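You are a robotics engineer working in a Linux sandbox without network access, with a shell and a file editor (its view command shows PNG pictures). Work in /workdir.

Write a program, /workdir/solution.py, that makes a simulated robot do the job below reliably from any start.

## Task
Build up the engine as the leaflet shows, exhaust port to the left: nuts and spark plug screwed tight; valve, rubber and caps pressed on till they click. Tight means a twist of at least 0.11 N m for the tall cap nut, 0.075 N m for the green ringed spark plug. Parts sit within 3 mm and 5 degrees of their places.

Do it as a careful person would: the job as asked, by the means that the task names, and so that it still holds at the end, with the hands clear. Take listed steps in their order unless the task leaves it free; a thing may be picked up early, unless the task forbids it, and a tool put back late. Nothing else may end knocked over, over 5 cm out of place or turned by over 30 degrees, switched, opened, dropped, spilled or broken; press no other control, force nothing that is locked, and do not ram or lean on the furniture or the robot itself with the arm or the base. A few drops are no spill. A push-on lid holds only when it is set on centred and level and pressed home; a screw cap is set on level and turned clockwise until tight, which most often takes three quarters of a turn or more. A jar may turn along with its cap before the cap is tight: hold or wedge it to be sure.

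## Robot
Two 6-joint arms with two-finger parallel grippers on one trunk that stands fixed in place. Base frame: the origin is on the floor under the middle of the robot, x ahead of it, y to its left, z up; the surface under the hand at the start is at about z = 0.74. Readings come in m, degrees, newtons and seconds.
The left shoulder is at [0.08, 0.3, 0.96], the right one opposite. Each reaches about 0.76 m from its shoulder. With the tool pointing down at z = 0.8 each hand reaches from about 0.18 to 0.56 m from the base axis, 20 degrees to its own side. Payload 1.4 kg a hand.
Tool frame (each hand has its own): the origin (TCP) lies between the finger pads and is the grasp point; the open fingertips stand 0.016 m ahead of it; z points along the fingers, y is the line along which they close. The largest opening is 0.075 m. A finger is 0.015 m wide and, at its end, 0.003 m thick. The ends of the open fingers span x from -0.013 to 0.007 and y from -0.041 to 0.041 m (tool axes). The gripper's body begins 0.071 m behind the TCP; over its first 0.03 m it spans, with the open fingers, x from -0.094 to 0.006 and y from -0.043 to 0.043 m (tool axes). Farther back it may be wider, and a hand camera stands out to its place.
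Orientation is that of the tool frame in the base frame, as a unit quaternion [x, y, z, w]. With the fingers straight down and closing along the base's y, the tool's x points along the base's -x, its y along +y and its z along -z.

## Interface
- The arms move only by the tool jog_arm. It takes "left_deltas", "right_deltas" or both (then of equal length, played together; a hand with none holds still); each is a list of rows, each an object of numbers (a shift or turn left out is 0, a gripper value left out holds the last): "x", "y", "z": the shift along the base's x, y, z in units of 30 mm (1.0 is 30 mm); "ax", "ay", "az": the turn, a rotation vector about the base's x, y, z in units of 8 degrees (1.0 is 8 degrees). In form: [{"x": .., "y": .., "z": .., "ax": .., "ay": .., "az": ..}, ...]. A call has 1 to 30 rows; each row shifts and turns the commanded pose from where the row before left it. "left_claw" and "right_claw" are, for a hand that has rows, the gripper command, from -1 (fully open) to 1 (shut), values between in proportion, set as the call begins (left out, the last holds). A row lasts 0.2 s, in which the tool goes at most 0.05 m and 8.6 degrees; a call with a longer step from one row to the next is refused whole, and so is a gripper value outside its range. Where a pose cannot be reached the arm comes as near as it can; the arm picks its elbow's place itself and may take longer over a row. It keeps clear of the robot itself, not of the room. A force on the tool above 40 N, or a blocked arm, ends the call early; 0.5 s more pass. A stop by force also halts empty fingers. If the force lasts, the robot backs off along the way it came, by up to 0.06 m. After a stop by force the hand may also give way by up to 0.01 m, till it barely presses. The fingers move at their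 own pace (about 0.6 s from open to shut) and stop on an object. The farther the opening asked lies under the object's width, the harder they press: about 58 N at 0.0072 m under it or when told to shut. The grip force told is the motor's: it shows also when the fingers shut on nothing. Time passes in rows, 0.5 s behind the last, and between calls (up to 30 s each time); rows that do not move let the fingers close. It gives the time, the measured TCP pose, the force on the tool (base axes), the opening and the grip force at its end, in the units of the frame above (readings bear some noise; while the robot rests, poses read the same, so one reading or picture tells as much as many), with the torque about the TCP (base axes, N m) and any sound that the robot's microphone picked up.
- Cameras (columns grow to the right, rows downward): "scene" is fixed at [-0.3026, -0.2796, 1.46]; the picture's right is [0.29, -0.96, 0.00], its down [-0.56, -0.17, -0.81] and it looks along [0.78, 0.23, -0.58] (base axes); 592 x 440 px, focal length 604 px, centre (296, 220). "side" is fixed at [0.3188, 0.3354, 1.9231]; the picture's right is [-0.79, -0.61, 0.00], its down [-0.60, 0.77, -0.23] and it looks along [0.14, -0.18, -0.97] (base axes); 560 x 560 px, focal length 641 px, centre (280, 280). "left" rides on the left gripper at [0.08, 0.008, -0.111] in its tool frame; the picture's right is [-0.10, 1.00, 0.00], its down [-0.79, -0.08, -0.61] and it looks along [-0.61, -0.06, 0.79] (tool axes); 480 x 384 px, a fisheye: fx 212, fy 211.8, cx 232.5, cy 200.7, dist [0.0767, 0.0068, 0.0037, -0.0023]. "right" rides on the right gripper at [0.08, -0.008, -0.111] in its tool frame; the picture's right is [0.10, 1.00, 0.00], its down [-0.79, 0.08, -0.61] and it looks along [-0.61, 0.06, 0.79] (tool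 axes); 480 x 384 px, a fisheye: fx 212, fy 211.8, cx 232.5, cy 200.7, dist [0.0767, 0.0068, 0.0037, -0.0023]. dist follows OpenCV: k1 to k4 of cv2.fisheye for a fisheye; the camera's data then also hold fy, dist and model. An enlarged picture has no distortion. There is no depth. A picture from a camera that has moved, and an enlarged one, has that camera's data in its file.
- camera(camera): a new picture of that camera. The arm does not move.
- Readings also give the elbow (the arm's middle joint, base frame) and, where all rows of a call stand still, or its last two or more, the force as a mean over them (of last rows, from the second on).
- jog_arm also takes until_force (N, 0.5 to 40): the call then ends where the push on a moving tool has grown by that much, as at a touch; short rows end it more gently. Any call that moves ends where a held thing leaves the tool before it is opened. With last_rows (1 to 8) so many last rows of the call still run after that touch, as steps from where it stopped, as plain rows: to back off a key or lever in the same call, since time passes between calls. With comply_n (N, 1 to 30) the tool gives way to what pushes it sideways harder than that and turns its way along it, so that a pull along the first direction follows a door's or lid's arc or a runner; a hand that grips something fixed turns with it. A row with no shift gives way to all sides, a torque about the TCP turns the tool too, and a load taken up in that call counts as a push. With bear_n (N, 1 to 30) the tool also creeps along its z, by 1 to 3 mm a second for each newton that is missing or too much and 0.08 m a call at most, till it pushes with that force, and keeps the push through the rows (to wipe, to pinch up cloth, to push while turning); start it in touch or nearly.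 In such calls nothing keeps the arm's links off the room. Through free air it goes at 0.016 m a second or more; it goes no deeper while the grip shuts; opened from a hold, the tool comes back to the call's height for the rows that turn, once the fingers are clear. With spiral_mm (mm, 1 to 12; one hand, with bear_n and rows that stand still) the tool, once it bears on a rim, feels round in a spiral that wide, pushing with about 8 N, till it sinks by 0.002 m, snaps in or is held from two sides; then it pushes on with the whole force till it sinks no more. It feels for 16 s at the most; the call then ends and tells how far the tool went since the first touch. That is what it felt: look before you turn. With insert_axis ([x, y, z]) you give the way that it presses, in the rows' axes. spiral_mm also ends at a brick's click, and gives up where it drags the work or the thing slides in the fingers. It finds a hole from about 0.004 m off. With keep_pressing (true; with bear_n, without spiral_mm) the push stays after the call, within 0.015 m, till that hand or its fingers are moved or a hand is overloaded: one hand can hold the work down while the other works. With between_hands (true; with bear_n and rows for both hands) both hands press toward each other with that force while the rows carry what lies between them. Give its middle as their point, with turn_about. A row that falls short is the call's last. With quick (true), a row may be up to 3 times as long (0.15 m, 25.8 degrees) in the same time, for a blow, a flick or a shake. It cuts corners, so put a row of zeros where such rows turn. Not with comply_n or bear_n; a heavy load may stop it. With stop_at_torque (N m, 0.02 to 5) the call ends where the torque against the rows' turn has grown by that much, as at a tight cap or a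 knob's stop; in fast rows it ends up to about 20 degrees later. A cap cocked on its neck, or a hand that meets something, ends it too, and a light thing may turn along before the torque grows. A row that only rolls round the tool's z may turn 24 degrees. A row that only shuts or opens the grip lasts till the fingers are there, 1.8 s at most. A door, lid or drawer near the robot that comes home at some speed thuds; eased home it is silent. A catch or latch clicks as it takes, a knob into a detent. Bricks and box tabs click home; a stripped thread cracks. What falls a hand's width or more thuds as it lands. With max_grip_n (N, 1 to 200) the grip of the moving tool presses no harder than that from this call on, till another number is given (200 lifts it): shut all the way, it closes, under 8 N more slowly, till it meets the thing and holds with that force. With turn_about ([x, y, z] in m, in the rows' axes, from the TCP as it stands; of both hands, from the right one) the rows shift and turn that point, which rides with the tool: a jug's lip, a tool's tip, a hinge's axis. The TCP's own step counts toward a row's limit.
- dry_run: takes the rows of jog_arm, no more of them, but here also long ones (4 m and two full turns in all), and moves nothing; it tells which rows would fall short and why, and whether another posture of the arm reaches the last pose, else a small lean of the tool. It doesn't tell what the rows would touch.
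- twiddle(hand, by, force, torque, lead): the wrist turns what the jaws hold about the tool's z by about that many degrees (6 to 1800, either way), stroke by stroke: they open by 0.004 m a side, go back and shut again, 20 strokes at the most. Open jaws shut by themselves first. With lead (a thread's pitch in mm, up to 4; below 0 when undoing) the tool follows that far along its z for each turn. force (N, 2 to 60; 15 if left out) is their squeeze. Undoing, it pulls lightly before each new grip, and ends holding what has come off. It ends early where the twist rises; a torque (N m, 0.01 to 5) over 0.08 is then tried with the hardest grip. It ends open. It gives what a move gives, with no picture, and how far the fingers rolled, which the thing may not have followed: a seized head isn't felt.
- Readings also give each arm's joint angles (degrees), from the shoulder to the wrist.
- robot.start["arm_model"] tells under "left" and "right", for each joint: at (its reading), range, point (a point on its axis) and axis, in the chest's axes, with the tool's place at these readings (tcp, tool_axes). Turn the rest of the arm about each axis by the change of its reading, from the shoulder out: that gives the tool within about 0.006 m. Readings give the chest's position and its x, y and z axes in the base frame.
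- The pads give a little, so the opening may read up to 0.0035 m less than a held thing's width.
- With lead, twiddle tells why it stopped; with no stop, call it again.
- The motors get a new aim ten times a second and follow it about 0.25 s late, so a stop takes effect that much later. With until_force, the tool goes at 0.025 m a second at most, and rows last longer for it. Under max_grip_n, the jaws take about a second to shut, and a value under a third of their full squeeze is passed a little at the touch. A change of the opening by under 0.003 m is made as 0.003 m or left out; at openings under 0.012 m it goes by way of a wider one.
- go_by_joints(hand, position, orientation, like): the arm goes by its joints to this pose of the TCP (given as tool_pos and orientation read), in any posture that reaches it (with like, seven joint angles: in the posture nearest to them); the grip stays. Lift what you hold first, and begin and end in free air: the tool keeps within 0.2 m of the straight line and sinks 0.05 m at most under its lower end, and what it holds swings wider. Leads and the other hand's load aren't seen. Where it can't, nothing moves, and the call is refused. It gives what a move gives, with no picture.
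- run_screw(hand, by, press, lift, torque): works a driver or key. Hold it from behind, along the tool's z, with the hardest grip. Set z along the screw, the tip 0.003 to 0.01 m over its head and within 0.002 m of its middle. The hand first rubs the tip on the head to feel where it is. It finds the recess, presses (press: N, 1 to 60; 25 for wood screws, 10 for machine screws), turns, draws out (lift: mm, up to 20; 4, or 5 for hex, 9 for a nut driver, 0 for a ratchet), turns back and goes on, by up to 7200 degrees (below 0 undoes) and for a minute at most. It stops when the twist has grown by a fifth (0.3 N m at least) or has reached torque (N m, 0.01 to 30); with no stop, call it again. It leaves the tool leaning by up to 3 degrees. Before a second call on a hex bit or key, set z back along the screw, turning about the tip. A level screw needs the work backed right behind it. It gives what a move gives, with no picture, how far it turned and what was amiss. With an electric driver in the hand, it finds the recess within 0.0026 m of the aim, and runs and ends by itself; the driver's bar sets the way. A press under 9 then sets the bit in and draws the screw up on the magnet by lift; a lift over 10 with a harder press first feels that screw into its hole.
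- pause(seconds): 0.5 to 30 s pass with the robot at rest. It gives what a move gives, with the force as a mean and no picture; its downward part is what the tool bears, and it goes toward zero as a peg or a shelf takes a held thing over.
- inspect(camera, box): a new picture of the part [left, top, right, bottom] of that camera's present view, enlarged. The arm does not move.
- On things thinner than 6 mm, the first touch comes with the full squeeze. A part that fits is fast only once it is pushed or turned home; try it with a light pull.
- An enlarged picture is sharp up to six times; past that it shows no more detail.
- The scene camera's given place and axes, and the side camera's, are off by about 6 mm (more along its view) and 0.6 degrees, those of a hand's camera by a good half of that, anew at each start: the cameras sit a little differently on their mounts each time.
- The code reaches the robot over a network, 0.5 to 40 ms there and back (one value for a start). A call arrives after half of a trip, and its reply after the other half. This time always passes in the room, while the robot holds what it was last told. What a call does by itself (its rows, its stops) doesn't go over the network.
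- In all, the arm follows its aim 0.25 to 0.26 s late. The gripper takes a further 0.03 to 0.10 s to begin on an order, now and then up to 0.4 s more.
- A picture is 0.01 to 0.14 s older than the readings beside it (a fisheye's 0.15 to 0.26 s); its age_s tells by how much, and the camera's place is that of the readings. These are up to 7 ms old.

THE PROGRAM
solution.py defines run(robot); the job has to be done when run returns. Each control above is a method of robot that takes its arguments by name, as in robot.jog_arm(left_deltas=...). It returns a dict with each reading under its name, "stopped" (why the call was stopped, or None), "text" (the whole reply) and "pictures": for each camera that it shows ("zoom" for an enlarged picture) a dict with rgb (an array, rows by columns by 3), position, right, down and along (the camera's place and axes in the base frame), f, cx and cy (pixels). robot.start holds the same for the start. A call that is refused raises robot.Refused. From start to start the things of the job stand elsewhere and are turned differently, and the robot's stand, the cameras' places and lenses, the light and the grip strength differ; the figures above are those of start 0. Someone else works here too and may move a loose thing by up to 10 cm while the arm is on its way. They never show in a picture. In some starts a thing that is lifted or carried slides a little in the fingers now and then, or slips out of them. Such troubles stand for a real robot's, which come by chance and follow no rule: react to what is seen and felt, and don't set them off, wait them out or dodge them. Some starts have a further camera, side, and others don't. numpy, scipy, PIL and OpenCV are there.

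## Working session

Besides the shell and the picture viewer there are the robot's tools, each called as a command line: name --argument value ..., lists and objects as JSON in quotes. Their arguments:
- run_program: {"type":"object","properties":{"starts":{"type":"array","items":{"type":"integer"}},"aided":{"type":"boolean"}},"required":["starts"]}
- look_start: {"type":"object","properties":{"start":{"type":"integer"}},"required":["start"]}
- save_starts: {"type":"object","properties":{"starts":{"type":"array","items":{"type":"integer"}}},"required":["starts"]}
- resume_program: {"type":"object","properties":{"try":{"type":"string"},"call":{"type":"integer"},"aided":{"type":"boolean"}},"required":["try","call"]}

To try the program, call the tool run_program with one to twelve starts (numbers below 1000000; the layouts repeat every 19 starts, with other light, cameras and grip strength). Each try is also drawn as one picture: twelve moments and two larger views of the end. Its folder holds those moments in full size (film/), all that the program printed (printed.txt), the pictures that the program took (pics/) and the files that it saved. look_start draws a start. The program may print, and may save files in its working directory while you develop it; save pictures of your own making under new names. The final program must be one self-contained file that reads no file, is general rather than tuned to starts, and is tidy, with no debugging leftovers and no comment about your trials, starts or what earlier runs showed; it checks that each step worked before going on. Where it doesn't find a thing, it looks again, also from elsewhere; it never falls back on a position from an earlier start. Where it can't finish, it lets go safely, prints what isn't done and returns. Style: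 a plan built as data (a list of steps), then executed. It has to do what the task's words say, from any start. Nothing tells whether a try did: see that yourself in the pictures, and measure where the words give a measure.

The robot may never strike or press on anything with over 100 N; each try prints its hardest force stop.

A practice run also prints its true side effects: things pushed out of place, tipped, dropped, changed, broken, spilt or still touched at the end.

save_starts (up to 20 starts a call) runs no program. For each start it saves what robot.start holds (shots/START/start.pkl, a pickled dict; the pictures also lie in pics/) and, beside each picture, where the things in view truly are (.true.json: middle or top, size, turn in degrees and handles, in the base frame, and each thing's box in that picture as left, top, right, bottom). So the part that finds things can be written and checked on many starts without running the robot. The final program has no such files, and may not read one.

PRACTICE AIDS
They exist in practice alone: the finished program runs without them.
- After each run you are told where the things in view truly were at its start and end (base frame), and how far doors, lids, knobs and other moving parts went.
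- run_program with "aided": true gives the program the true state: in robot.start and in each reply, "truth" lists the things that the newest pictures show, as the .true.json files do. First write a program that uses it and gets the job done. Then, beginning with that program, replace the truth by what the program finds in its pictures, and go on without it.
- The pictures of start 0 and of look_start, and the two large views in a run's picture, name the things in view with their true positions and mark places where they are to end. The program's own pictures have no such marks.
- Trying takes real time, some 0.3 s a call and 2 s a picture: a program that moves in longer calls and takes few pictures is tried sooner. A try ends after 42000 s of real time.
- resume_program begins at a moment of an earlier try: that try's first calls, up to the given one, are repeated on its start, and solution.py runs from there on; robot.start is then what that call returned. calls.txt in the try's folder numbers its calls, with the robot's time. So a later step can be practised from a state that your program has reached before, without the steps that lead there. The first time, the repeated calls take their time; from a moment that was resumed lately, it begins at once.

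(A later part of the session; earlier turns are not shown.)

```bash
cd /workdir; cat src/e_arm.py
```

```text
# ---------------------------------------------------------------- the room and the arms

class Body(Frame):
    """A thing with a shape and a pose."""

    def __init__(self, name, shape, T, parent=None, halo=-0.25 * MM):
        super().__init__(T, parent, shape)
        self.name, self.halo = name, halo

    def centre(self):
        return apply(self.world(), self.shape.middle)


def trunk_shape():
    s = Shape(10)
    s.box((-250, -431, 785), (160, 431, 865), "black")
    for side in (1, -1):
        s.lathe([(54, 850), (54, 1015)], "black", at(60, side * 300))
    s.box((-160, -50, 895), (-30, 50, 1500), "black")
    return s.finish()


class Room:
    """Everything that stands on or by the bench."""

    def __init__(self):
        self.trunk = Body("trunk", trunk_shape(), np.eye(4), halo=4 * MM)
        self.bodies = []
        self.engine = None
        self.walls = np.zeros((0, 4))
        self.clicks = 0

    def listen(self, reply):
        """Keep count of the parts that have clicked home, less those that have popped out again."""
        sounds = reply["text"].partition("heard")[2].partition("\n")[0]
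        self.clicks += sounds.count("snap") + sounds.count("click") - sounds.count("pop")

    def clearance(self, balls, skip=(), table=True):
        """The least gap between the balls (rows of x, y, z and radius) and the things."""
        balls = balls.reshape(-1, 4)
        least = (balls[:, 2] - balls[:, 3]).min() - TABLE if table else 1.0
        for wall in self.walls:
            least = min(least, (balls[:, :3] @ wall[:3] + wall[3] - balls[:, 3]).min())
        low, high = (balls[:, :3] - balls[:, 3:]).min(0), (balls[:, :3] + balls[:, 3:]).max(0)
        for body in self.bodies:
            centre = body.centre()
            if body not in skip and norm(centre - np.clip(centre, low, high)) < body.shape.radius + 0.04:
                least = min(least, body.shape.gap(apply(inv(body.world()), balls[:, :3]), balls[:, 3]))
        return least

    def touching(self, balls, skip):
        """For each set of balls: whether any of them is inside a thing."""
        hit = np.zeros(len(balls), bool)
        for body in self.bodies + [self.trunk]:
            near = np.linalg.norm(balls[:, 0, :3] - body.centre(), axis=1) < body.shape.radius + 0.22
            for chunk in np.array_split(np.flatnonzero(near & ~hit & (body not in skip)), len(balls) // 300 + 1):
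                points, radii = apply(inv(body.world()), balls[chunk, :, :3]), balls[chunk, :, 3]
                inside = np.linalg.norm(points - np.clip(points, body.shape.low, body.shape.high), axis=2) <= radii
                inside[inside] = body.shape.distance(points[inside]) < radii[inside]
                hit[chunk] = inside.any(1)
        return hit

    def floor(self, points):
        """The height of what there is to rest on under each point."""
        heights = np.full(points.shape[:-1], TABLE)
        for body in self.bodies:
            if body.shape.floors:
                local = apply(inv(body.world()), points)
                for x, y, wide, deep, top in body.shape.floors:
                    heights[(np.abs(local[..., 0] - x) < wide) & (np.abs(local[..., 1] - y) < deep)] = TABLE + top
        return heights

    def dropped(self, shape, T):
        """A pose, lowered or raised till the shape rests on something."""
        points = apply(T, shape.skin[:, :3])
        return shifted(T, Z * (self.floor(points) - points[:, 2]).max())


def carried(poses, balls):
    """Balls given in a frame, at each of its poses."""
    points = balls[:, :3] @ np.swapaxes(poses[..., :3, :3], -1, -2) + poses[..., None, :3, 3]
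    return np.concatenate([points, np.broadcast_to(balls[:, 3:], points.shape[:-1] + (1,))], -1)


def hand_balls(opening):
    """Balls that cover the hand; those far from the fingertips are padded, since their place is less sure."""
    finger = FINGER_BALLS + [0, opening / 2, 0, 0]
    balls = np.vstack([finger, finger * [1, -1, 1, 1], PALM_BALLS])
    balls[:, 3] += 0.03 * np.maximum(np.linalg.norm(balls[:, :3] * [1, 0, 1], axis=1) - 0.02, 0)
    return balls


def stance(yaw, pitch, roll=0.0):
    """Tool orientations that lean from straight down towards a heading, then roll about the fingers."""
    return turns(2, yaw) @ turns(1, -pitch) @ DOWN @ turns(2, roll)


def poses_of(positions, matrices):
    T = np.zeros(np.broadcast_shapes(np.shape(positions)[:-1], np.shape(matrices)[:-2]) + (4, 4))
    T[..., :3, :3], T[..., :3, 3], T[..., 3, 3] = matrices, positions, 1
    return T


FOLDED = np.radians([0, -55, 126, 56, 90, 0])
ROOM_TO_LIMITS = 4 * DEG
MOST_OPEN = 0.075
JOINT_COST = np.array([1.5, 1.0, 1.0, 0.6, 0.6, 0.4])
UNLOADED = np.array([True, False, False, False, True, True])
JITTER = np.array([0.08, 0.13, 0.17, 0.2, 0.2, 0.3]) * DEG
TUG = np.array([1.7, 1.15, 1.15, 1.15, 1.15, 1.15])
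STIFFNESS = np.array([80.0, 80.0, 80.0, 10.0, 10.0, 10.0])


class Arm:
    """One arm with its hand and camera. Poses are the true ones, as far as they are known."""

    def __init__(self, robot, side, room):
        self.robot, self.side, self.room = robot, side, room
        self.linkage = Linkage(robot.start, side)
        self.lens = robot.start["pictures"][side]
        self.other = self.load = self.command = None
        self.gripped = 0.0
        self.home = FOLDED
        self.fix, self.fixed_at = np.eye(4), FOLDED
        self.q, self.slack = FOLDED, np.zeros(6)
        self.adrift, self.bench = True, None
        self.boost, self.tugged = TUG, np.zeros(6)
        self.droop, self.drag, self.lessons = np.radians([0, -0.3, 0, 0, 0, 0]), np.zeros(6), np.zeros(6)
        self.read(robot.start)
        axes = rot(rotvec(np.c_[self.lens["right"], self.lens["down"], self.lens["along"]]))
        self.mount = inv(self.told) @ pose(self.lens["position"], axes)

    # ---- readings

    def read(self, reply):
        self.reply = reply
        self.told = pose(reply[self.side + "_tool_pos"], Rotation.from_quat(reply[self.side + "_orientation"]).as_matrix())
        before, self.q = self.q, self.linkage.angles(reply[self.side + "_joint angles"], self.told[:3, 3])
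        self.opening = float(reply[self.side + "_opening"])
        if self.command is None:
            self.command = self.q
        self.aim = self.command - self.burden(self.q)
        lead = self.aim - self.q
        loose = np.where(np.abs(lead) > 0.15 * DEG, np.sign(lead), self.slack + (self.q - before) / (0.16 * DEG))
        self.slack = np.clip(np.where(UNLOADED, loose, lead / self.friction(self.q)), -1, 1)
        self.hand = Frame(self.correction(self.q) @ self.modelled())
        self.fingers = [Body("finger", shape, pose((0, side * self.opening / 2, 0)), self.hand, 0.6 * MM)
                        for side, shape in FINGERS.items()]
        self.palm = Body("palm", PALM, np.eye(4), self.hand, 3 * MM)
        if self.load is not None:
            self.load.parent = self.hand

    def modelled(self):
        return self.linkage.true(self.q, self.slack)[2]

    def correction(self, q):
        """What the last sighting of the engine added to the model; it fades away from that posture."""
        share = math.exp(-(norm(q - self.fixed_at) / 0.6) ** 2)
        anchor = self.linkage.links(self.fixed_at)[2]
        return blend(anchor, self.fix @ anchor, share) @ inv(anchor)

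    def learn(self):
        """Keep what a fit has found of the hand's pose."""
        self.fix, self.fixed_at = self.hand.T @ inv(self.modelled()), self.q

    def postures(self, T):
        """The readings that give these poses of the hand, and the room left to the joints' limits."""
        middle = self.linkage.readings(T.reshape(-1, 4, 4)[-1])[0]
        return self.linkage.readings(inv(self.correction(middle)) @ T)

    def heft(self, q):
        """The torque with which each joint carries the load."""
        if self.load is None:
            return 0.0
        points, axes, T = self.linkage.links(q)
        centre = (T @ np.r_[apply(self.load.T, self.load.shape.middle), 1])[..., None, :3]
        return self.load.kind.weight * np.cross(axes, centre - points)[..., 2]

    def friction(self, q):
        """How far the command must be ahead of each joint to keep it moving."""
        degrees = np.array([0.48, 0.35, 0.6, 1.0, 0.95, 0.74]) + np.abs(self.linkage.weight(q)) * [0, 0.12, 0.08, 0.25, 0, 0]
        return (degrees + np.abs(self.heft(q)) * np.array([0, 0.18, 0.13, 0.7, 0.7, 0.7])) * DEG + self.drag

    def burden(self, q):
        """How far the command must be ahead of each joint to carry the arm and its load."""
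        return self.droop + self.heft(q) / STIFFNESS

    def relief(self, q):
        """How much of a great burden is left to the friction at rest: with the command too far ahead, the arm is stopped."""
        share = np.clip((abs(self.burden(q)[1:4].sum()) - 8.5 * DEG) / (6 * DEG), 0, 0.6)
        return share * self.friction(q) * np.sign(self.heft(q)) * ~UNLOADED

    # ---- keeping clear

    def limb_balls(self, q):
        points, axes, _ = self.linkage.true(q)
        back = unit(points[..., 2, :] - points[..., 3, :])
        knee = points[..., 2, :] + 0.055 * np.cross(axes[..., 2, :], back)
        spans = [(points[..., 1, :], points[..., 2, :], 5, 0.05), (knee, points[..., 3, :], 6, 0.045),
                 (points[..., 4, :], points[..., 4, :] - 0.06 * axes[..., 4, :], 3, 0.04)]
        return np.stack([np.concatenate([a + (b - a) * share, np.full(a.shape[:-1] + (1,), radius)], -1)
                         for a, b, count, radius in spans for share in np.linspace(0, 1, count)], -2)

    def outline(self, q):
        """A few coarse balls for the whole arm."""
        hand = np.array([(-0.04, 0, -0.15, 0.04), (-0.07, 0, -0.07, 0.06), (-0.02, 0, -0.07, 0.06),
                         (-0.01, 0, -0.015, 0.045), (0.04, 0, -0.122, 0.025), (0.088, 0, -0.122, 0.025)])
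        if self.load is not None:
            hand = np.vstack([hand, np.r_[apply(self.load.T, self.load.shape.middle), self.load.shape.radius]])
        return np.concatenate([self.limb_balls(q), carried(self.linkage.true(q)[2], hand)], -2)

    def apart(self, q, other_q):
        """The least gap between the arms, beyond that which the robot keeps by itself."""
        a, b = self.outline(q).reshape(-1, 1, 4), self.other.outline(other_q).reshape(1, -1, 4)
        return float((np.linalg.norm(a[..., :3] - b[..., :3], axis=2) - a[..., 3] - b[..., 3]).min()) - 0.022

    def clearance(self, q, opening=None, skip=(), table=True):
        """The least gap between the empty arm, in any of these postures, and the room or the trunk."""
        balls, limbs = hand_balls(self.opening if opening is None else opening), self.limb_balls(q)
        hand, told = carried(self.linkage.true(q)[2], balls), carried(self.linkage.links(q)[2], balls[:-6])
        outer = np.concatenate([part for one in (hand, told) for part in (one[..., ::4, :], one[..., -len(PALM_BALLS):, :])]
                               + [limbs[..., 6:, :] + [0, 0, 0, 0.01]], -2).reshape(-1, 4)
        least = min(self.room.trunk.shape.gap(outer[:, :3], outer[:, 3]) - 0.006,
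                    self.room.clearance(limbs[..., 3:, :], skip) - 0.006)
        return least if least < 0 else min(least, self.room.clearance(hand, skip, table))

    def free(self, path):
        """The least gap on a way through open space, the load and the other arm included."""
        skip = [self.load]
        least = min(self.apart(path, self.other.q), self.clearance(path, skip=skip))
        if self.load is not None and least > 0:
            load = carried(self.linkage.true(path)[2] @ self.load.T, self.load.shape.skin)
            outer = load.reshape(-1, 4)
            least = min(least, self.room.clearance(load, skip), self.room.trunk.shape.gap(outer[:, :3], outer[:, 3]))
        return least

    def divided(self, corners, shift, turn_by):
        """Postures along straight lines in joint space, close enough for the tool to move in such steps."""
        path = [corners[0][None]]
        for a, b in zip(corners, corners[1:]):
            T = self.linkage.links(np.linspace(a, b, 9))[2]
            steps = np.array([gap(P, Q) for P, Q in zip(T, T[1:])])
            count = 8 * max(np.linalg.norm(steps[:, :3], axis=1).max() / shift,
                            np.linalg.norm(steps[:, 3:], axis=1).max() / turn_by)
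            path.append(np.linspace(a, b, int(count) + 2)[1:])
        return np.vstack(path)

    def detours(self, start, goal):
        """Postures by way of which the arm may get round things, the likeliest first."""
        for lift, q in itertools.product((8, 16, 28), ((start + goal) / 2, start, goal)):
            yield q + np.array([0, -lift, 0, lift / 2, 0, 0]) * DEG
        folded = [np.r_[q[0], FOLDED[1:]] for q in (start, goal)]
        yield from folded
        chance = np.random.default_rng(0)
        for spread, q in zip(np.linspace(0.05, 0.5, 240), itertools.cycle([start, goal, start, goal] + folded)):
            yield q - [0, spread, 0, 0, 0, 0] + chance.normal(0, spread / 2, 6)

    def route(self, goal):
        """Corners in joint space of a free way to a posture. Ways are grown from both ends till they meet."""
        least = min(self.free(self.q[None]), self.free(goal[None]), 0.02) - 0.003
        low, high = (self.linkage.limits + [ROOM_TO_LIMITS, -ROOM_TO_LIMITS]).T

        def leads(way, q, to_end=False):
            path = self.divided([way[-1], q], 0.02, 8 * DEG)
            middle = path[3 * (len(way) == 1):len(path) - 3 * to_end]
            return (not len(middle) or self.free(middle) > max(least, 0.012)) and self.free(np.r_[path[:3], path[-3:]]) > least

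        if leads([self.q], goal, True):
            return [self.q, goal]
        sides = [[self.q]], [[goal]]
        for detour in self.detours(self.q, goal):
            q, found = np.clip(detour, np.maximum(low, [-2, -2, 0.5, -2, 0, -3]), high), []
            for ways in sides if self.free(q[None]) > max(least, 0.012) else ():
                near = ways[:1] + sorted(ways[1:], key=lambda way: norm(way[-1] - q))[:2]
                found += itertools.islice((way for way in near if leads(way, q)), 1)
                if found and found[-1][0] is ways[0][0]:
                    ways.append(found[-1] + [q])
            if len(found) == 2:
                return found[0] + [q] + found[1][::-1]
        raise Trouble(f"the {self.side} arm finds no free way")

    # ---- moving

    def play(self, aims, **options):
        """Command these postures, one a row. Tells why the arm stopped early, if it did."""
        rows, last, aims = [], self.linkage.links(self.command)[2], np.asarray(aims)
        for T in self.linkage.links(aims + self.burden(aims))[2]:
            step = gap(last, T)
            count = int(max(norm(step[:3]) / 0.049, norm(step[3:]) / (8.5 * DEG))) + 1
            values = np.r_[step[:3] / 0.03, step[3:] / (8 * DEG)] / count
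            for k in range(count):
                rows.append((dict(zip(("x", "y", "z", "ax", "ay", "az"), values.tolist())),
                             pose(last[:3, 3] + step[:3] * (k + 1) / count,
                                  rot(step[3:] * (k + 1) / count) @ last[:3, :3])))
            last = T
        for first in range(0, len(rows), 30):
            part = rows[first:first + 30]
            try:
                reply = self.robot.jog_arm(**{self.side + "_deltas": [row for row, _ in part]}, **options)
            except self.robot.Refused as refusal:
                return str(refusal)
            self.room.listen(reply)
            trouble = reply["stopped"] or ("out of reach" if "out of reach" in reply["text"] else None)
            self.command = None if trouble else self.linkage.solve(part[-1][1])[0]
            self.adrift |= bool(options)
            self.read(reply)
            self.other.read(reply)
            if trouble:
                self.adrift = self.other.adrift = True
                return trouble
        return None

    def follow(self, path, rest=2, push=0.0, free=False, wait=0, **options):
        """Go along postures, with the command ahead of each joint by its friction and by a push."""
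        path, self.tugged = np.vstack([self.q, path]), np.zeros(6)
        leads, lead = [], np.clip((self.aim - self.q) / self.friction(self.q), -1, 1)
        for k in range(1, len(path)):
            ahead = path[min(k + 2, len(path) - 1)] - path[k - 1]
            moving = np.minimum(np.abs(ahead) / (0.12 * DEG), 1) ** 2
            lead = moving * np.sign(ahead) + (1 - moving) * lead * 0.5
            leads.append(lead)
        aims = path[1:] + np.array(leads) * (self.friction(path[1:]) - self.linkage.errors[PLAY]) + push
        eased = [path[-1] - self.relief(path[-1])] if self.load is not None and self.load.kind.weight else []
        trouble = self.play(np.vstack([self.q] * wait + [aims] + [aims[-1]] * rest + eased), **options)
        record('follow', self, path)
        if trouble:
            raise Trouble(f"the {self.side} arm was stopped: {trouble}")
        if free and rest > 1 and not eased:
            way = np.sign(path[-1] - path[-2]) * (np.abs(path[-1] - path[-2]) > 0.2 * DEG)
            self.lessons += np.abs(way)
            change = np.abs(way) * np.clip(self.q - path[-1], -DEG, DEG) * np.maximum(1 / (self.lessons + 6), 0.04)
            self.droop, self.drag = self.droop - change, np.maximum(self.drag - change * way, -0.25 * DEG)

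    def travel(self, goal, rest=2):
        """Go through open space to a posture, slowly where it is narrow."""
        self.anchor()
        path = self.divided(self.route(goal), 0.04 if self.load is None else 0.032, 8 * DEG)
        pieces = [self.divided([a, b], 0.01, 2.5 * DEG)[1:] if self.free(np.linspace(a, b, 3)[1:]) < 0.014 else b
                  for a, b in zip(path, path[1:])]
        self.follow(np.vstack(pieces), rest, free=True)
        if np.abs(self.q - goal).max() > 6 * DEG:
            raise Trouble(f"the {self.side} arm did not get through")

    def anchor(self):
        """Set the command anew: the rows only add to it, and it strays at a stop or while the hand touches things."""
        if not self.adrift:
            return
        T = self.linkage.links(self.command)[2]
        try:
            reply = self.robot.go_by_joints(hand=self.side, position=T[:3, 3].tolist(),
                                            orientation=Rotation.from_matrix(T[:3, :3]).as_quat().tolist(),
                                            like=list(self.reply[self.side + "_joint angles"]))
        except self.robot.Refused:
            return
        self.adrift = False
        self.room.listen(reply)
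        self.read(reply)
        self.other.read(reply)

    def find_home(self):
        """Choose where the folded arm rests: as far to its side as the room is known to allow."""
        swivels = np.arange(0 if self.room.engine is None else 45, -31, -5) * DEG * np.sign(self.linkage.foot[1])
        self.home = max((np.r_[swivel, FOLDED[1:]] for swivel in swivels),
                        key=lambda q: min(self.clearance(q[None], MOST_OPEN, [self.load]), 0.015))

    def park(self):
        self.find_home()
        if np.abs(self.q - self.home).max() > 6 * DEG:
            self.travel(self.home, rest=0)

    def lift(self, shift, step=0.008, rest=2):
        """Go straight by a shift, or as much of it as the arm reaches. Tells whether it moved."""
        for share in (1, 0.7, 0.4):
            goal = shifted(self.hand.T, share * shift)
            if self.postures(goal)[1] > -DEG:
                self.glide(goal, step, rest)
                return True
        return False

    def retreat(self):
        """Lift the hand and its load till they are clear of things."""
        for _ in range(7):
            way = exit_way(self.hand.T) if self.load is None else Z
            if self.free(self.q[None]) > 0.006 or not self.lift(0.025 * way, rest=1):
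                return

    def glide(self, goal, step=0.012, rest=2, free=False):
        """Go straight to a pose."""
        way = gap(self.hand.T, goal)
        count = int(max(norm(way[:3]) / step, norm(way[3:]) / (500 * step * DEG))) + 1
        path, room = self.postures(np.array([blend(self.hand.T, goal, (k + 1) / count) for k in range(count)]))
        if room.min() < -3 * DEG:
            raise Trouble(f"the {self.side} arm cannot reach")
        self.follow(path, rest, free=free)

    def sinking(self, point):
        """The way in which a point of the hand goes down when the shoulder alone turns."""
        return unit(self.linkage.jacobian(self.q, point)[:3, 1])

    def nudge_by(self, error, point, weights):
        """Make up for a small shift and turn of a point of the hand, by a short tug on the fewest joints."""
        J, error, options = weights @ self.linkage.jacobian(self.q, point), weights @ error, []
        for chosen in itertools.product((0, 1), repeat=6):
            step = np.linalg.solve((J * chosen).T @ (J * chosen) + 1e-4 * np.eye(6), (J * chosen).T @ error)
            options.append((norm(error - J @ step) ** 2 + norm(J * chosen * JITTER) ** 2, step))
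        step = min(options[1:], key=lambda option: option[0])[1]
        way, start, play = np.sign(step), self.q, self.linkage.errors[PLAY]
        link = start + play * self.slack
        end, friction = link + step - play * way, self.friction(start) * way
        boost = np.where(way * self.tugged > 0, self.boost, TUG)
        tug, hold = (np.where(step, end + friction * share, self.aim) for share in (boost, 0.55))
        if self.play([tug, tug, hold]):
            self.anchor()
        share = (self.q + play * self.slack - link) / np.where(step, step, np.nan)
        trace('   step', self.side, step / DEG, 'share', share, 'boost', boost, 'friction', friction / DEG)
        boost = np.clip(boost + 0.12 * (share < 0.35) + 0.08 * (share < 0.1) - 0.16 * (share > 1.5), TUG - 0.3, TUG + 1.2)
        self.boost, self.tugged = np.where(step, boost, self.boost), np.where(step, way, self.tugged)

    def settle(self, goal, tolerance=1.2 * MM, tries=4):
        """Bring the fingertips close to where a pose puts them."""
        weights = np.diag([1, 1, 1, 0.02, 0.02, 0.02])
        for _ in range(tries):
            error = gap(self.hand.T, goal)
            trace('settle', weights @ error * 1000)
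            if norm(weights @ error) < tolerance:
                break
            self.nudge_by(error, self.hand.T[:3, 3], weights)

    def sink(self, point, depth):
        """Lower a point of the hand by turning the shoulder alone, which keeps it from straying sideways."""
        rate = -self.linkage.jacobian(self.q, point)[2, 1]
        end, lead = self.q[1] + depth / rate, self.friction(self.q)[1] * 1.1
        aims = np.tile(self.q + (self.aim - self.q) * 0.5, (6, 1))
        for _ in range(2 + bool(np.any(self.heft(self.q)))):
            aims[:, 1] = np.interp(range(6), (0, 4), (self.q[1], end)) + lead
            self.play(aims)
            trace('  sink', depth * 1000, 'short', (end - self.q[1]) * rate * 1000)
            if (end - self.q[1]) * rate < 2.5 * MM:
                break
            lead += min(end - self.q[1], 0.6 * DEG)
        self.adrift = True

    def leaning(self, force, point):
        """The lead of the command with which a point of the hand pushes with a force."""
        torque = self.linkage.jacobian(self.q, point)[:3].T @ force
        return torque / STIFFNESS

    def shake(self, point, radius, twist, force):
        """Stir a point of the hand round in small circles, and twist it to and fro, while it pushes down."""
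        shares = np.abs(np.sin(np.linspace(0, math.pi, 22)[1:])) ** 0.5
        circles = [shifted(about(point, rot(Z * twist * share * math.sin(k * 0.6))) @ self.hand.T,
                           radius * share * compass(k * math.pi / 4)) for k, share in enumerate(shares)]
        push = np.outer(np.maximum.accumulate(shares), self.leaning(-force * Z, point))
        self.follow(self.postures(np.array(circles))[0], rest=1, push=push)
        trace('  shake', force, G6(circles[-1], self.hand.T))
        self.play([self.q])

    def press(self, point, force):
        """Push a point of the hand down with a force, and ease off again."""
        self.anchor()
        start, lead = self.q, self.leaning(-force * Z, point)
        way = gap(*self.linkage.links(np.array([start, start + lead]))[2])
        shares = np.linspace(0, 1, min(int(max(norm(way[:3]) / 0.03, norm(way[3:]) / (6 * DEG))) + 2, 14))
        self.play(start + np.r_[shares[1:], 1, 1, shares[-2::-1]][:, None] * lead)
        self.adrift = True

    def claw(self, opening, force=200):
        """The order to open or shut the fingers; they press with this force at the most."""
        return {self.side + "_claw": float(np.clip(1 - 2 * opening / MOST_OPEN, -1, 1)), "max_grip_n": force}

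    def has_lost(self):
        return self.load is not None and self.opening < 0.4 * self.gripped

    def check_load(self):
        if self.has_lost():
            raise Trouble(f"the {self.load.name} has slipped out of the fingers")

    def jaws(self, opening, force=200, rows=1):
        return self.play([self.aim] * rows, **self.claw(opening, force))

    # ---- seeing

    def box_round(self, centre, half):
        """The box of the fisheye picture whose enlargement covers a square, given as slopes off the axis."""
        lens = self.lens
        matrix = np.array([[lens["f"], 0, lens["cx"]], [0, lens.get("fy", lens["f"]), lens["cy"]], [0, 0, 1.0]])
        dist, size = np.array(lens["dist"], float), lens["rgb"].shape[1::-1]
        corners = np.array([[-1, -1], [1, -1], [1, 1], [-1, 1.0]])
        pixels = cv2.fisheye.distortPoints((centre + half * corners)[None], matrix, dist)[0]
        box = np.array([max(pixels[0, 0], pixels[3, 0]), max(pixels[0, 1], pixels[1, 1]),
                        min(pixels[1, 0], pixels[2, 0]), min(pixels[2, 1], pixels[3, 1])])
        box[:2] = np.clip(box[:2], 0, np.array(size) - 20.0)
        box[2:] = np.clip(box[2:], box[:2] + 20, size)
        return box.tolist()

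    def picture(self, point, radius):
        """An enlarged picture of the ball round a point."""
        local = apply(inv(self.hand.T @ self.mount), point)
        depth = max(local[2], 0.03)
        half = min(max(radius * norm(local) / depth ** 2, 0.17), 1.1)
        reply = self.robot.inspect(camera=self.side, box=self.box_round(np.clip(local[:2] / depth, -1.3, 1.3), half))
        view = View(reply["pictures"]["zoom"], Frame(self.mount, self.hand))
        view.arm, view.covers = self, self.fingers + [self.palm]
        view.limbs = np.vstack([self.limb_balls(self.q)[:11], self.other.outline(self.other.q)])
        return view

    def cover(self):
        """The arm as another camera sees it."""
        return self.fingers + [self.palm, Body("camera", CAMERA, np.eye(4), self.hand, 2 * MM)]

    def viewpoints(self, point, far, rise, want=None):
        """Postures from which the camera sees a point past the fingers, the most convenient first."""
        outward = heading(point - self.linkage.foot)
        yaw, pitch, roll, distance = (a.ravel() for a in np.meshgrid(
            outward + np.arange(-180, 180, 15) * DEG, np.arange(90 - rise[1], 91 - rise[0], 8) * DEG,
            np.array([-70, -35, 0, 35, 70]) * DEG, np.linspace(*far, 4)))
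        R = stance(yaw, pitch, roll)
        eyes = point - R[:, :, 2] * distance[:, None]
        R = R @ turns(1, np.array(11 * DEG))
        q, room = self.linkage.readings(poses_of(eyes - R @ self.mount[:3, 3], R))
        cost = np.linalg.norm((q - self.q) * JOINT_COST, axis=1) + 8 * (distance - far[0])
        if want is not None:
            cost += want(eyes)
        order = [k for k in np.argsort(cost) if room[k] > 2 * ROOM_TO_LIMITS]
        return q[order], eyes[order]

    def face(self, point, far=(0.2, 0.32), rise=(35, 90), want=None, sees=None, avoid=None):
        """Take the camera to where it sees a point. Tells whether there is such a place."""
        ways = 0
        for q, eye in zip(*self.viewpoints(point, far, rise, want)):
            if avoid is not None and self.apart(q, avoid) < 0.008:
                continue
            if (sees is None or sees(eye)) and self.free(q[None]) > 0.025:
                try:
                    self.travel(q, rest=3)
                    return True
                except Trouble:
                    ways += 1
                    if ways > 2:
                        break
        return False
```

```bash
cd /workdir; cat src/h_skills.py
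```

```text
# ---------------------------------------------------------------- handling parts

class Hands(Survey):
    """Taking parts up and putting them down."""

    def examine(self, arm, part, slack=0.012, doubt=0.005, twists=(0, -6, 6, -12, 12)):
        """Find a resting part again in a close picture. Gives its match, or None if other things hide it."""
        view, start = arm.picture(part.centre(), part.shape.radius + slack), part.T.copy()
        motions = [about(part.centre(), rot(Z * a * DEG)) for a in twists]
        whole, shown, sure = (len(visible(view, part, covers, 999)[0])
                              for covers in ([], self.covers(arm), self.covers(arm) + [self.room.trunk]))
        if shown < 0.25 * whole + 10:
            return None
        match = refind(view, part, self.covers(arm), part.spun(motions), slack, np.array([doubt, doubt, 0.0015]),
                       (1.5 * DEG, 1.5 * DEG, 8 * DEG), np.eye(3))[0]
        trace('examine', part.name, match, G6(start, part.T))
        show(view, [part], 'examine')
        if match < 0.6:
            part.T = start
        return match if match >= 0.6 or sure > 0.7 * shown else None

    def examine_load(self, arm):
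        """Find how the part sits in the fingers. Tells whether it was made out."""
        part, axes = arm.load, arm.hand.T[:3, :3]
        arm.check_load()
        start, tips, best = part.T.copy(), apply(arm.hand.T, [0, 0, 0.01]), (0.5, part.T.copy())
        for slack, most, handicap in ((0.006, 12, 0), (0.016, 30, 0.06)):
            view = arm.picture(part.centre(), part.shape.radius + slack + 0.002)
            motions = [about(tips, rot(axes[:, 1] * a * DEG)) for a in sorted(range(-most, most + 1, 6), key=abs)]
            match, edges = refind(view, part, self.covers(arm), part.spun(motions), slack, np.array([0.25, 0.1, 0.25]) * slack,
                                  (2 * DEG, 5 * DEG, 3 * DEG), axes)
            trace('load', part.name, match, edges, G6(start, part.T), 'opening', arm.opening * 1000)
            show(view, [part], 'load')
            best = max(best, (match * min(edges / 30, 1) - handicap, part.T), key=lambda result: result[0])
            part.T = start
            if match > part.kind.plain:
                break
        part.T = best[1]
        if part.shape.radius > 0.04 and best[0] < part.kind.plain:
            return hunt(view, part, self.covers(arm), tips, axes, best[0], part.kind.plain + 0.08) > 0.6
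        return best[0] > 0.5

    def get_level(self, arm, point):
        """Learn from a wide picture of the big things round a point how high the hand is."""
        view = arm.picture(point, 0.16)
        bodies = [body for body in self.things(BLOCK, BOARD, RACK) if norm(body.centre() - point) < 0.2]
        free = [arm.hand.doubt(0.002, 0.005)] + [body.doubt((0.003, 0.003, 1e-5), (1e-5, 1e-5, 0.02)) for body in bodies]
        fit([(view, body) for body in bodies + [self.engine]], free, self.covers(arm), reach=6 * MM)
        trace('level', G6(arm.hand.prior, arm.hand.T))
        arm.learn()

    def grasp(self, move, part, force):
        """Shut the fingers on a part, with a look at it from several heights on the way down."""
        arm, start, way = move.arm, part.T, exit_way(part.T @ move.grasp)

        def tool(height):
            return shifted(part.spun_to(start) @ move.grasp, height * way)

        arm.other.park()
        arm.jaws(move.opening)
        heights = [0.08, HOVER, 0.014]
        path, room = arm.postures(np.array([tool(height) for height in np.linspace(0.08, HOVER, 4)]))
        if room.min() < 2 * DEG or arm.free(path) < 7 * MM:
            del heights[0]
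        arm.travel(arm.postures(tool(heights[0]))[0], rest=3)
        self.get_level(arm, part.centre())
        seen = False
        for height in heights:
            if height < heights[0]:
                arm.glide(tool(height), step=0.007, rest=3, free=True)
            match = self.examine(arm, part, *((0.004, 0.001) if seen else (0.012, 0.002)))
            if match is not None and match < 0.6 and seen:
                match = self.examine(arm, part, 0.012, 0.002)
            if match is not None and match < (0.42 if seen else 0.6) and height <= HOVER:
                raise Trouble(f"the {part.name} is not where it was")
            seen |= match is not None and match >= 0.6
        arm.glide(tool(MM), step=0.005)
        thin = part.shape.high[2] < 3 * MM
        arm.settle(tool(-0.5 * MM * thin), tries=9)
        if thin and gap(tool(0), arm.hand.T)[2] > 0.4 * MM:
            arm.sink(arm.hand.T[:3, 3], gap(tool(0), arm.hand.T)[2] + 0.6 * MM)
        arm.jaws(0, force, rows=7)
        trace('grip', arm.opening * 1000, 'of', move.width * 1000, arm.reply[arm.side + '_grasp_force'], G6(tool(0), arm.hand.T))
        if not 0.55 * move.width < arm.opening < move.width + (9 if move.drag else 4) * MM:
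            arm.jaws(move.opening, rows=4)
            arm.lift(HOVER * way)
            raise Trouble(f"the fingers have missed the {part.name}")
        return (inv(arm.hand.T) @ tool(0))[1, 3] * Y

    def take(self, move, part):
        """Pick a part up. Tells whether it was made out in the fingers."""
        arm, way = move.arm, exit_way(part.T @ move.grasp)
        centring = self.grasp(move, part, part.kind.grip)
        part.T, part.parent = shifted(move.skew @ inv(arm.hand.T) @ part.T, -centring), arm.hand
        arm.load, arm.gripped = part, arm.opening
        arm.lift(HOVER * way, rest=3)
        arm.retreat()
        return self.examine_load(arm)

    def drag(self, move, part):
        """Slide a part over the bench to where it can be picked up."""
        arm = move.arm
        self.grasp(move, part, 20)
        self.examine(arm, part, 0.02, twists=range(-36, 37, 6))
        motions = way_nearer(arm, part)
        poses, pull = motions @ arm.hand.T, unit(apply(motions[-1], part.centre()) - part.centre())
        path = arm.divided([arm.q, *arm.postures(poses)[0]], 0.008, 3 * DEG)[1:]
        trace('drag', pull, G6(part.T, motions[-1] @ part.T), len(path))
        arm.follow(path, push=np.outer(np.linspace(1, 0.5, len(path)), arm.leaning(0.7 * part.kind.weight * pull, poses[0, :3, 3])))
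        trace('dragged', arm.opening * 1000, G6(poses[-1], arm.hand.T))
        if arm.opening > 0.5 * move.width:
            part.T = motions[-1] @ part.T
        arm.play([arm.q] * 2)
        arm.jaws(move.opening, rows=4)
        arm.lift(HOVER * exit_way(arm.hand.T), step=0.006)
        arm.retreat()

    def rake(self, part, tried):
        """Draw a part that no hand can take into the open, with the fingertips on its top. Gives the shift."""
        (arm, T, shift), centre = plan_rake(self.arms, part, tried), part.centre()
        trace('rake', arm.side, shift * 1000, angle(T[:3, 2], -Z) / DEG)
        arm.other.park()
        arm.jaws(0, 20, rows=3)
        arm.travel(arm.postures(shifted(T, HOVER * exit_way(T)))[0], rest=3)
        self.get_level(arm, centre)
        self.examine(arm, part, doubt=0.002)
        T = shifted(T, part.centre() - centre + 4 * MM * Z)
        arm.glide(T, step=0.007, free=True)
        arm.settle(T)
        arm.sink(part.centre(), 6 * MM)
        path = arm.postures(np.array([shifted(arm.hand.T, shift * share) for share in np.linspace(0.1, 1, 10)]))[0]
        arm.follow(path, push=arm.leaning(-min(2 + len(tried), 5) * Z, part.centre()))
        arm.play([arm.q])
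        arm.lift(HOVER * Z)
        arm.retreat()
        part.T = shifted(part.T, 0.7 * shift)
        return shift

    def release(self, arm, rise=HOVER, margin=3 * MM):
        arm.load.hand_over(None)
        arm.load = None
        arm.play([arm.q] * 2)
        arm.jaws(min(arm.opening + 2 * margin + 1.5 * MM, MOST_OPEN), rows=4)
        arm.lift(rise * exit_way(arm.hand.T), step=0.006, rest=3)

    def put_down(self, arm, planned=None):
        """Set the load on the bench: as planned, if the hold allows it."""
        part = arm.load
        for _ in range(3):
            spin = None if planned is None else Station(arm, part, planned, taking=False).best()
            T, hold = way_down(arm) if spin is None else planned @ spin, part.T
            arm.travel(arm.postures(shifted(T, 0.025 * Z) @ inv(hold))[0], rest=3)
            self.examine_load(arm)
            T = T @ inv(part.spun_to(hold)) @ part.T
            if norm(between(hold, part.spun_to(hold)) * SPAN) < 4 * MM:
                break
        self.get_level(arm, T[:3, 3])
        arm.glide(shifted(T, 4 * MM * Z) @ inv(part.T), step=0.007, rest=0)
        arm.glide(shifted(T, -4 * MM * Z) @ inv(part.T), step=0.002)
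        trace('put down', spin is not None, G6(T, part.world()))
        self.release(arm, margin=5 * MM)
        part.T = pose((*part.T[:2, 3], T[2, 3]), T[:3, :3])
        part.T = part.rested(self.room)

    def recover(self, keep=None):
        """Bring both hands into the open, and empty but for a part that may be kept."""
        for arm in self.arms:
            if arm.load is not None:
                arm.play([arm.q] * 3)
            if arm.has_lost():
                arm.load.hand_over(None)
                arm.load = None
            if arm.load is None and arm.reply[arm.side + "_grasp_force"] > 4:
                arm.jaws(min(arm.opening + 0.008, MOST_OPEN), rows=4)
            arm.retreat()
        for arm in self.arms:
            if arm.load not in (None, keep):
                arm.other.park()
                self.put_down(arm)


# ---------------------------------------------------------------- fitting parts

class Fitter(Hands):
    """Work at the engine."""

    def __init__(self, robot):
        super().__init__(robot)
        self.tips, self.watched = None, False

    def marks(self, point):
        """The things on the engine by which a camera finds its place near a point."""
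        self.tips = self.tips or Body("tips", stud_tips_shape(), np.eye(4), self.engine)
        return [self.engine, self.tips] + [body for body in self.room.bodies if getattr(body, "fitted", False)
                                           and norm(body.centre() - point) < 0.07 + 1.5 * body.shape.radius]

    def wide_view(self, arm, point):
        """A picture of a point and of much of the engine."""
        view = arm.picture((point + self.place(30, 0, 70)) / 2, 0.11)
        view.covers += self.covers(arm)
        return view

    def lock_on(self, view, marks):
        """Fit a hand's pose to the marks in its picture, from further first guesses if need be. Gives the match."""
        arm, pairs, results = view.arm, [(view, body) for body in marks], []
        told = arm.hand.T

        def first_guesses():
            yield told
            yield arm.modelled()
            for body in sorted(marks, key=lambda body: -len(visible(view, body, [], 999)[0]))[:2]:
                arm.hand.T = arm.modelled()
                shrink = max(2, round(0.0007 / view.pixel_size(body.centre())))
                for _, _, glance in guesses(view, body, [], [np.eye(4)], 20, shrink):
                    yield inv(glance) @ arm.modelled()

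        for guess in first_guesses():
            arm.hand.T = guess
            arm.hand.doubt(0.003, 0.01)
            fit(pairs, [arm.hand], reach=6 * MM)
            match = overall(fit(pairs, [arm.hand], reach=1.5 * MM))
            results.append((match - 0.03 * bool(results) - 4 * norm(gap(told, arm.hand.T)[:3]), match, arm.hand.T))
            if match > 0.78:
                break
        _, match, arm.hand.T = max(results, key=lambda result: result[0])
        trace('lock', arm.side, np.array([r[1] for r in results]), G6(told, arm.hand.T))
        if match < 0.5:
            arm.hand.T = told
        return match

    def orient(self, arm, point):
        """Learn from a wide picture of the engine where the hand is. Gives the match."""
        match = self.lock_on(self.wide_view(arm, point), self.marks(point))
        arm.learn()
        return match

    def watch(self, arm, mouth, path):
        """Bring the other arm's camera to where it sees a mouth from the side. Tells whether it got there."""
        part, point = arm.load, mouth[:3, 3]
        hand = Frame(shifted(mouth, 3 * MM * Z) @ inv(part.T))
        bodies = [Body(body.name, body.shape, body.T, hand) for body in arm.cover()]
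        bodies += [body for body in self.room.bodies if body is not part]
        ahead = unit(point - apply(hand.T, arm.mount[:3, 3]))
        held = Body(part.name, part.shape, part.T, hand)

        def want(eyes):
            return 6 * (unit(point - eyes) @ ahead) ** 2

        def sees(share, eye):
            points = apply(held.world(), part.shape.outline(apply(inv(held.world()), eye))[0])
            points = points[thinned(len(points), 200)]
            points = points[unhidden(eye, points, [held], held)]
            rim = point + level(polygon(4 * MM, 6), 1.5 * MM)
            return unhidden(eye, points, bodies).mean() > share and unhidden(eye, rim, bodies).mean() > 0.8

        for share in (0.55, 0.3):
            if arm.other.face(point, (0.19, 0.3), (10, 42), want, functools.partial(sees, share), path):
                arm.other.play([arm.other.q])
                return True
        return False

    def close_ups(self, arm, point, radius):
        """Pictures of a point from the hand that holds the load, and from the one that watches."""
        views = [one.picture(point, radius) for one in [arm, arm.other][:1 + self.watched]]
        for view in views:
            view.covers += self.covers(view.arm)
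        return views

    def triangulate(self, arm):
        """Find with both cameras how the load sits, from many first guesses of its tilt and its distance."""
        part, start, axes, results = arm.load, arm.load.world(), arm.hand.T[:3, :3], []
        own, other = self.close_ups(arm, part.centre(), part.shape.radius + 0.012)
        sight = unit(part.centre() - own.eye())
        tilts = range(-32, 33, 8) if part.shape.radius < 0.025 else (0,)
        motions = [shifted(about(part.centre(), rot(axes[:, 1] * tilt * DEG)), far * MM * sight)
                   for tilt in tilts for far in np.arange(-9, 10, 1.5)]
        for motion in [np.eye(4)] + [motion for _, motion, _ in guesses(other, part, [], motions, 2, 2, keep=5)]:
            part.place(motion @ start)
            part.doubt((0.002, 0.0006, 0.002), (2 * DEG, 5 * DEG, 3 * DEG), axes)
            fit([(own, part), (other, part)], [part], reach=1.5 * MM)
            matches = fit([(own, part), (other, part)], [part], reach=MM)
            results.append((np.mean([m if edges > 20 else 0.5 for m, edges in matches]) - 0.015 * bool(results), part.world()))
        match, T = max(results, key=lambda result: result[0])
        part.place(T if match > 0.6 else start)
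        trace('triangulate', np.array([m for m, _ in results]), G6(start, part.world()))
        for view in (own, other): show(view, [part], 'triangulate')

    def make_out(self, arm, point):
        """Find the hands' poses and that of the load from scratch."""
        self.orient(arm, point)
        self.watched = self.watched and self.orient(arm.other, point) > 0.55
        self.examine_load(arm)
        if self.watched:
            self.triangulate(arm)

    def line_up(self, arm, point):
        """Find how the load stands to the engine, from a wide picture and close ones. Gives the load's match."""
        part, marks = arm.load, self.marks(point)
        arm.check_load()
        wide = self.wide_view(arm, point)
        views = self.close_ups(arm, (point + part.centre()) / 2, max(0.04, part.shape.radius + 0.005))
        self.lock_on(wide, marks)
        loose = 1.0 if len(visible(views[0], part, [], 99)[0]) > 30 else 0.15
        free = [arm.hand.doubt(0.002, 0.007), arm.other.hand.doubt(0.0005, 0.001),
                part.doubt(loose * np.array([2, 0.6, 2]) * MM, loose * np.array([1, 3, 2]) * DEG, arm.hand.T[:3, :3])]
        free += [body.doubt((0.3 * MM, 0.3 * MM, 1e-5), (1e-4, 1e-4, 0.3 * DEG)) for body in marks[2:]]
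        scene = [(view, body) for view in views + [wide] for body in marks]
        fit(scene, free, reach=1.5 * MM)
        fit([(view, part) for view in views], [part], reach=3 * MM)
        results = fit([(view, part) for view in views] + scene, free, reach=MM)
        trace('line up', np.array(results[:len(views)]).T.ravel(), 'marks', np.array([overall(results[len(views) + k * len(marks):][:len(marks)]) for k in range(len(views) + 1)]), G6(arm.hand.prior, arm.hand.T)[:3], G6(arm.other.hand.prior, arm.other.hand.T)[:3], 'part', G6(part.prior, part.T))
        for view in views: show(view, [part] + marks, 'line up', view.covers)
        arm.learn()
        arm.other.hand.T = arm.other.hand.prior
        for body in marks[2:]:
            body.T = blend(body.prior, body.T, 0.3 * (overall(results[len(views):]) > 0.75))
        return min([match for match, edges in results[:len(views)] if edges > 20], default=0.0)

    def follow_load(self, arm, point):
        """Keep track of how the load stands to the engine. Tells whether it was made out."""
        if self.line_up(arm, point) > 0.6:
            return True
        self.make_out(arm, point)
        return self.line_up(arm, point) > 0.45

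    def align(self, arm, mouth, play, rounds=12):
        """Bring the load in line with a pose some millimetres under it. Gives its height over that pose."""
        part, blind = arm.load, 0
        lever = float(np.clip(part.shape.radius, 0.018, 0.04))
        for count in range(rounds + 1):
            blind += not self.follow_load(arm, mouth()[:3, 3])
            if blind > 2:
                raise Trouble(f"the {part.name} cannot be made out over its seat")
            way, error = arm.sinking(part.world()[:3, 3]), gap(part.world(), part.over(mouth()))
            height = -error[2]
            shoulder = arm.linkage.jacobian(arm.q, part.world()[:3, 3])[:, 1]
            error -= shoulder * error[2] / shoulder[2]
            trace('off', error[:2] * 1000, 'height', height * 1000, error[3:] / DEG)
            if not 2.5 * MM < height < 10 * MM:
                error[:3] += way * (height - 6 * MM) / -way[2]
            error[3:5] *= max(0, 1 - 1.7 * DEG / max(norm(error[3:5]), 1e-9))
            weights = np.diag([1, 1, 1, lever, lever, lever if part.kind.order else 0])
            weights[:3, :3] -= 0.7 * np.outer(way, way)
            if count == rounds or norm(weights @ error) < play * (1 + count / 16):
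                return height
            if norm(weights @ error) > 5 * MM:
                self.bring_to(arm, mouth(), 7 * MM)
            else:
                arm.nudge_by(error, part.world()[:3, 3], weights)

    def bring_to(self, arm, T, height, **options):
        arm.glide(shifted(arm.load.over(T), height * Z) @ inv(arm.load.T), step=0.005, **options)

    def depth_in(self, arm, mouth):
        """How deep the load is in an opening; below zero if it is not in line with it, or not to be made out."""
        if not self.follow_load(arm, mouth()[:3, 3]):
            return -1.0
        error = gap(arm.load.over(mouth()), arm.load.world())
        way = arm.sinking(arm.load.world()[:3, 3])
        trace('lowered', error * np.repeat([1000, 1 / DEG], 3))
        astray = min(norm(error[:2]), norm(error[:2] - way[:2] * error[2] / way[2]))
        return max(-error[2], 0) if astray < (4 if arm.load.kind.weight else 2.5) * MM else -astray

    def insert(self, arm, mouth, step, guided):
        """Bring the load over a pose at which it enters an opening, and lower it into that.

        A guided load is on the studs already, and cannot be far off."""
        part = arm.load
        for count in range(4):
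            arm.anchor()
            if count or not guided:
                self.make_out(arm, mouth()[:3, 3])
            self.bring_to(arm, mouth(), 7.5 * MM, free=not guided)
            height = self.align(arm, mouth, step.play * MM * (1 + 0.5 * guided), 3 if guided else 12)
            arm.sink(part.world()[:3, 3], height + step.depth * MM)
            depth = self.depth_in(arm, mouth)
            if 0 <= depth < step.enough * MM:
                arm.shake(part.world()[:3, 3], 1.3 * MM, 0, step.push)
                depth = self.depth_in(arm, mouth)
            if depth >= step.enough * MM:
                return
            self.bring_to(arm, mouth(), 12 * MM)
        raise Trouble(f"the {part.name} does not go on")

    def look_from(self, arm, part, eyes):
        """Take an arm's camera to where it sees a part on the engine, away from these earlier places."""
        covers = [body for body in self.room.bodies if body is not part]
        points = apply(part.world(), part.shape.edges[thinned(len(part.shape.edges), 60), :3])

        def want(places):
            return sum(5 * np.exp(-np.sum((places - eye) ** 2, 1) / 0.12 ** 2) for eye in eyes)

        arm.other.park()
        return arm.face(part.centre(), (0.17 + part.shape.radius, 0.3 + part.shape.radius), (25, 75), want,
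                        lambda eye: unhidden(eye, points, covers).mean() > 0.3)

    def locate(self, arm, part, poses):
        """Find which of these poses, roughly, a part on the engine has. Tells whether it has one."""
        point, eyes = apply(poses[0], part.shape.middle), []
        for count in range(4):
            part.place(poses[0])
            if count and not self.look_from(arm, part, eyes):
                arm = arm.other
                continue
            eyes.append(apply(arm.hand.T, arm.mount[:3, 3]))
            if self.orient(arm, point) < 0.55:
                continue
            view, results = arm.picture(point, part.shape.radius + 0.015), []
            for T in poses:
                part.place(T)
                fit([(view, part)], [part.doubt(2 * MM, 4 * DEG)], self.covers(arm), reach=3 * MM)
                match, edges = fit([(view, part)], [part], self.covers(arm), MM)[0]
                results.append((match * min(edges / 25, 1), part.world()))
            match, T = max(results, key=lambda result: result[0])
            part.place(T if match > 0.62 else poses[0])
            trace('locate', part.name, np.array([m for m, _ in results]), G6(poses[0], T))
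            show(view, [part], 'locate', self.covers(arm))
            if match > 0.62:
                return True
        return False

    def touch(self, part, spot, opening, dislike=lambda poses: 0):
        """Set the fingertips of one hand on a spot of a part, given in the part's frame. Gives the arm."""
        point = apply(part.world(), spot)
        poses = fingertips(point + MM * Z)
        rise = max(HOVER, self.place(0, 0, STUD_TOP + 10)[2] - point[2]) if opening == STRADDLE else HOVER
        arm, T = best_touch(self.arms, poses, steepness(poses) + dislike(poses), opening, [part], rise)
        if arm is None:
            raise Trouble(f"no hand reaches the {part.name}")
        arm.other.park()
        arm.jaws(opening, 20, rows=3)
        arm.travel(arm.postures(shifted(T, rise * Z))[0], rest=3)
        self.orient(arm, point)
        arm.glide(shifted(T, 5 * MM * Z), step=0.008, free=True)
        self.orient(arm, point)
        arm.settle(shifted(T, 4 * MM * Z))
        arm.sink(point, 7 * MM)
        return arm

    def stroke(self, part, seat, thread):
        """The arm and the hand poses of the longest clockwise stroke that can be made on a seated part."""
        options = []
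        for arm, lean in itertools.product(self.arms, range(24, 72, 6)):
            hold = pinch((0, 0, thread.height), Y, 0, thread.reach, [lean])[0][0]
            yaws = heading(seat[:3, 3] - arm.linkage.foot) - np.arange(-16, 17) * STRIDE
            poses = poses_of(seat[:3, 3], turns(2, yaws)) @ hold
            q, room = arm.linkage.readings(poses)
            room = np.minimum(room, arm.linkage.readings(poses_of(poses[:, :3, 3] + (thread.rise + 8) * MM * Z, poses[:, :3, :3]))[1])
            gaps = np.array([arm.clearance(one[None], thread.opening, [part]) if r > 0 else -1 for one, r in zip(q, room)])
            costs = 2 * np.exp(-np.maximum(room, 0) / (5 * DEG)) + np.exp(-np.maximum(gaps, -MM) / (1.5 * MM))
            costs[(room < 3 * DEG) | (gaps < -MM)] = np.inf
            for steps in (16, 12, 8):
                windows = np.lib.stride_tricks.sliding_window_view(costs, steps + 1).max(1)
                first = int(windows.argmin())
                if windows[first] < np.inf:
                    options.append((16 / steps + lean / 90 + windows[first], arm, poses[first:first + steps + 1]))
        if not options:
            raise Trouble(f"no hand can turn the {part.name}")
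        return min(options, key=lambda option: option[0])[1:]

    def gauge(self, arm, part, seat, height):
        """How high a part on its thread stands over its seat; the expected height if it is not to be made out."""
        self.orient(arm, seat[:3, 3])
        start = shifted(part.over(seat), height * Z)
        part.place(start)
        view = arm.picture(part.centre(), part.shape.radius + 0.01)
        match = refind(view, part, self.covers(arm), part.spun([np.eye(4)]), 0.004, np.array([0.0005, 0.0005, 0.003]),
                       (2 * DEG, 2 * DEG, 10 * DEG), np.eye(3))[0]
        show(view, [part], 'gauge')
        trace('gauge', match, gap(seat, part.world())[:3] * 1000, 'tilt', angle(part.world()[:3, 2], Z) / DEG, 'phase', heading(part.world()[:3, 0]) / DEG % 60)
        if match < 0.6:
            part.place(start)
        return gap(seat, part.world())[2]

    def turn_once(self, arm, poses, thread, force=None):
        """Make a stroke that pushes down with a force, or an idle one over the part. Gives the twist at two points.

        It begins and ends over the first pose: open fingers that turn beside the part would catch on it.
        It is cut short where the part, being tight, forces the fingers aside."""
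        high = poses_of(poses[:, :3, 3] + thread.rise * MM * Z, poses[:, :3, :3])
        path, grip, twists = arm.postures(high)[0], {}, []
        arm.anchor()
        if force:
            for _ in range(3):
                arm.settle(high[0], 2.5 * MM, 3)
                arm.glide(poses[0], step=0.006, rest=1)
                trace('  down', G6(poses[0], arm.hand.T))
                if norm(gap(poses[0], arm.hand.T)[:3]) < 6 * MM:
                    break
                arm.glide(high[0], step=0.006)
            arm.settle(poses[0], 3 * MM, 2)
            path, grip = arm.postures(poses)[0], dict(wait=6, **arm.claw(0, thread.grip))
        for begin, end, options in ((1, len(path) - 4, grip), (len(path) - 4, len(path), {})):
            arm.follow(path[begin:end], rest=1, push=arm.leaning(-(force or 0) * Z, poses[0, :3, 3]), **options)
            twists.append(arm.reply[arm.side + "_ft_torque"][2])
            astray = gap(*arm.linkage.true(np.array([path[end - 1], arm.q]))[2])
            trace('  twist', twists[-1], arm.opening * 1000, astray * np.repeat([1000, 1 / DEG], 3))
            if arm.opening < 0.008:
                raise Trouble("the fingers have missed it in a stroke")
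            if force and norm(astray[:2]) > 4.5 * MM:
                break
        back = arm.postures(high[:end][::-1])[0]
        rising = np.linspace(path[end - 1], back[0], 4)[[1, 2, 3, 3]]
        arm.follow(np.vstack([rising, back]), wait=3, **arm.claw(thread.opening))
        return np.array([twists[0], twists[1] if len(twists) > 1 else np.nan])

    def screw(self, part, seat, thread):
        """Turn a part that stands on its thread till it sinks no more and the fingers slip. Tells whether it is tight."""
        arm, poses = self.stroke(part, seat, thread)
        trace('stroke', arm.side, len(poses), angle(poses[0, :3, 2], -Z) / DEG)
        strokes, sinks = round(64 / (len(poses) - 1)), (len(poses) - 1) * STRIDE / (2 * math.pi) * thread.pitch
        height = gap(seat, part.world())[2]

        def stroke():
            return poses_of(poses[:, :3, 3] + height * Z, poses[:, :3, :3])

        arm.other.park()
        arm.jaws(thread.opening)
        arm.travel(arm.postures(shifted(stroke()[0], (thread.rise + 8) * MM * Z))[0], rest=3)
        height = before = self.gauge(arm, part, seat, height)
        arm.glide(shifted(stroke()[0], thread.rise * MM * Z), step=0.006)
        easy, slips, stalls = [self.turn_once(arm, stroke(), thread)], 0, 0
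        for count in range(1, 10 * strokes):
            twists = self.turn_once(arm, stroke(), thread, min(2 + 2 * stalls, 6))
            slips = slips + 1 if np.nanmax(twists - np.nanmedian(easy, 0)) > thread.twist else 0
            if not slips:
                easy.append(twists)
                height = max(height - sinks, min(height, 0))
            if count % strokes == 0 or slips == 3:
                height = self.gauge(arm, part, seat, height)
            if count % strokes == 0:
                stalls, before = (stalls + 1 if before - height < 0.35 * strokes * sinks else 0), height
            firm = slips + 1.5 * stalls
            if firm >= 2.5 and height < 1.3 * MM or firm >= 7:
                break
        arm.lift(0.012 * Z)
        return firm >= 2.5 and height < 2.5 * MM
```

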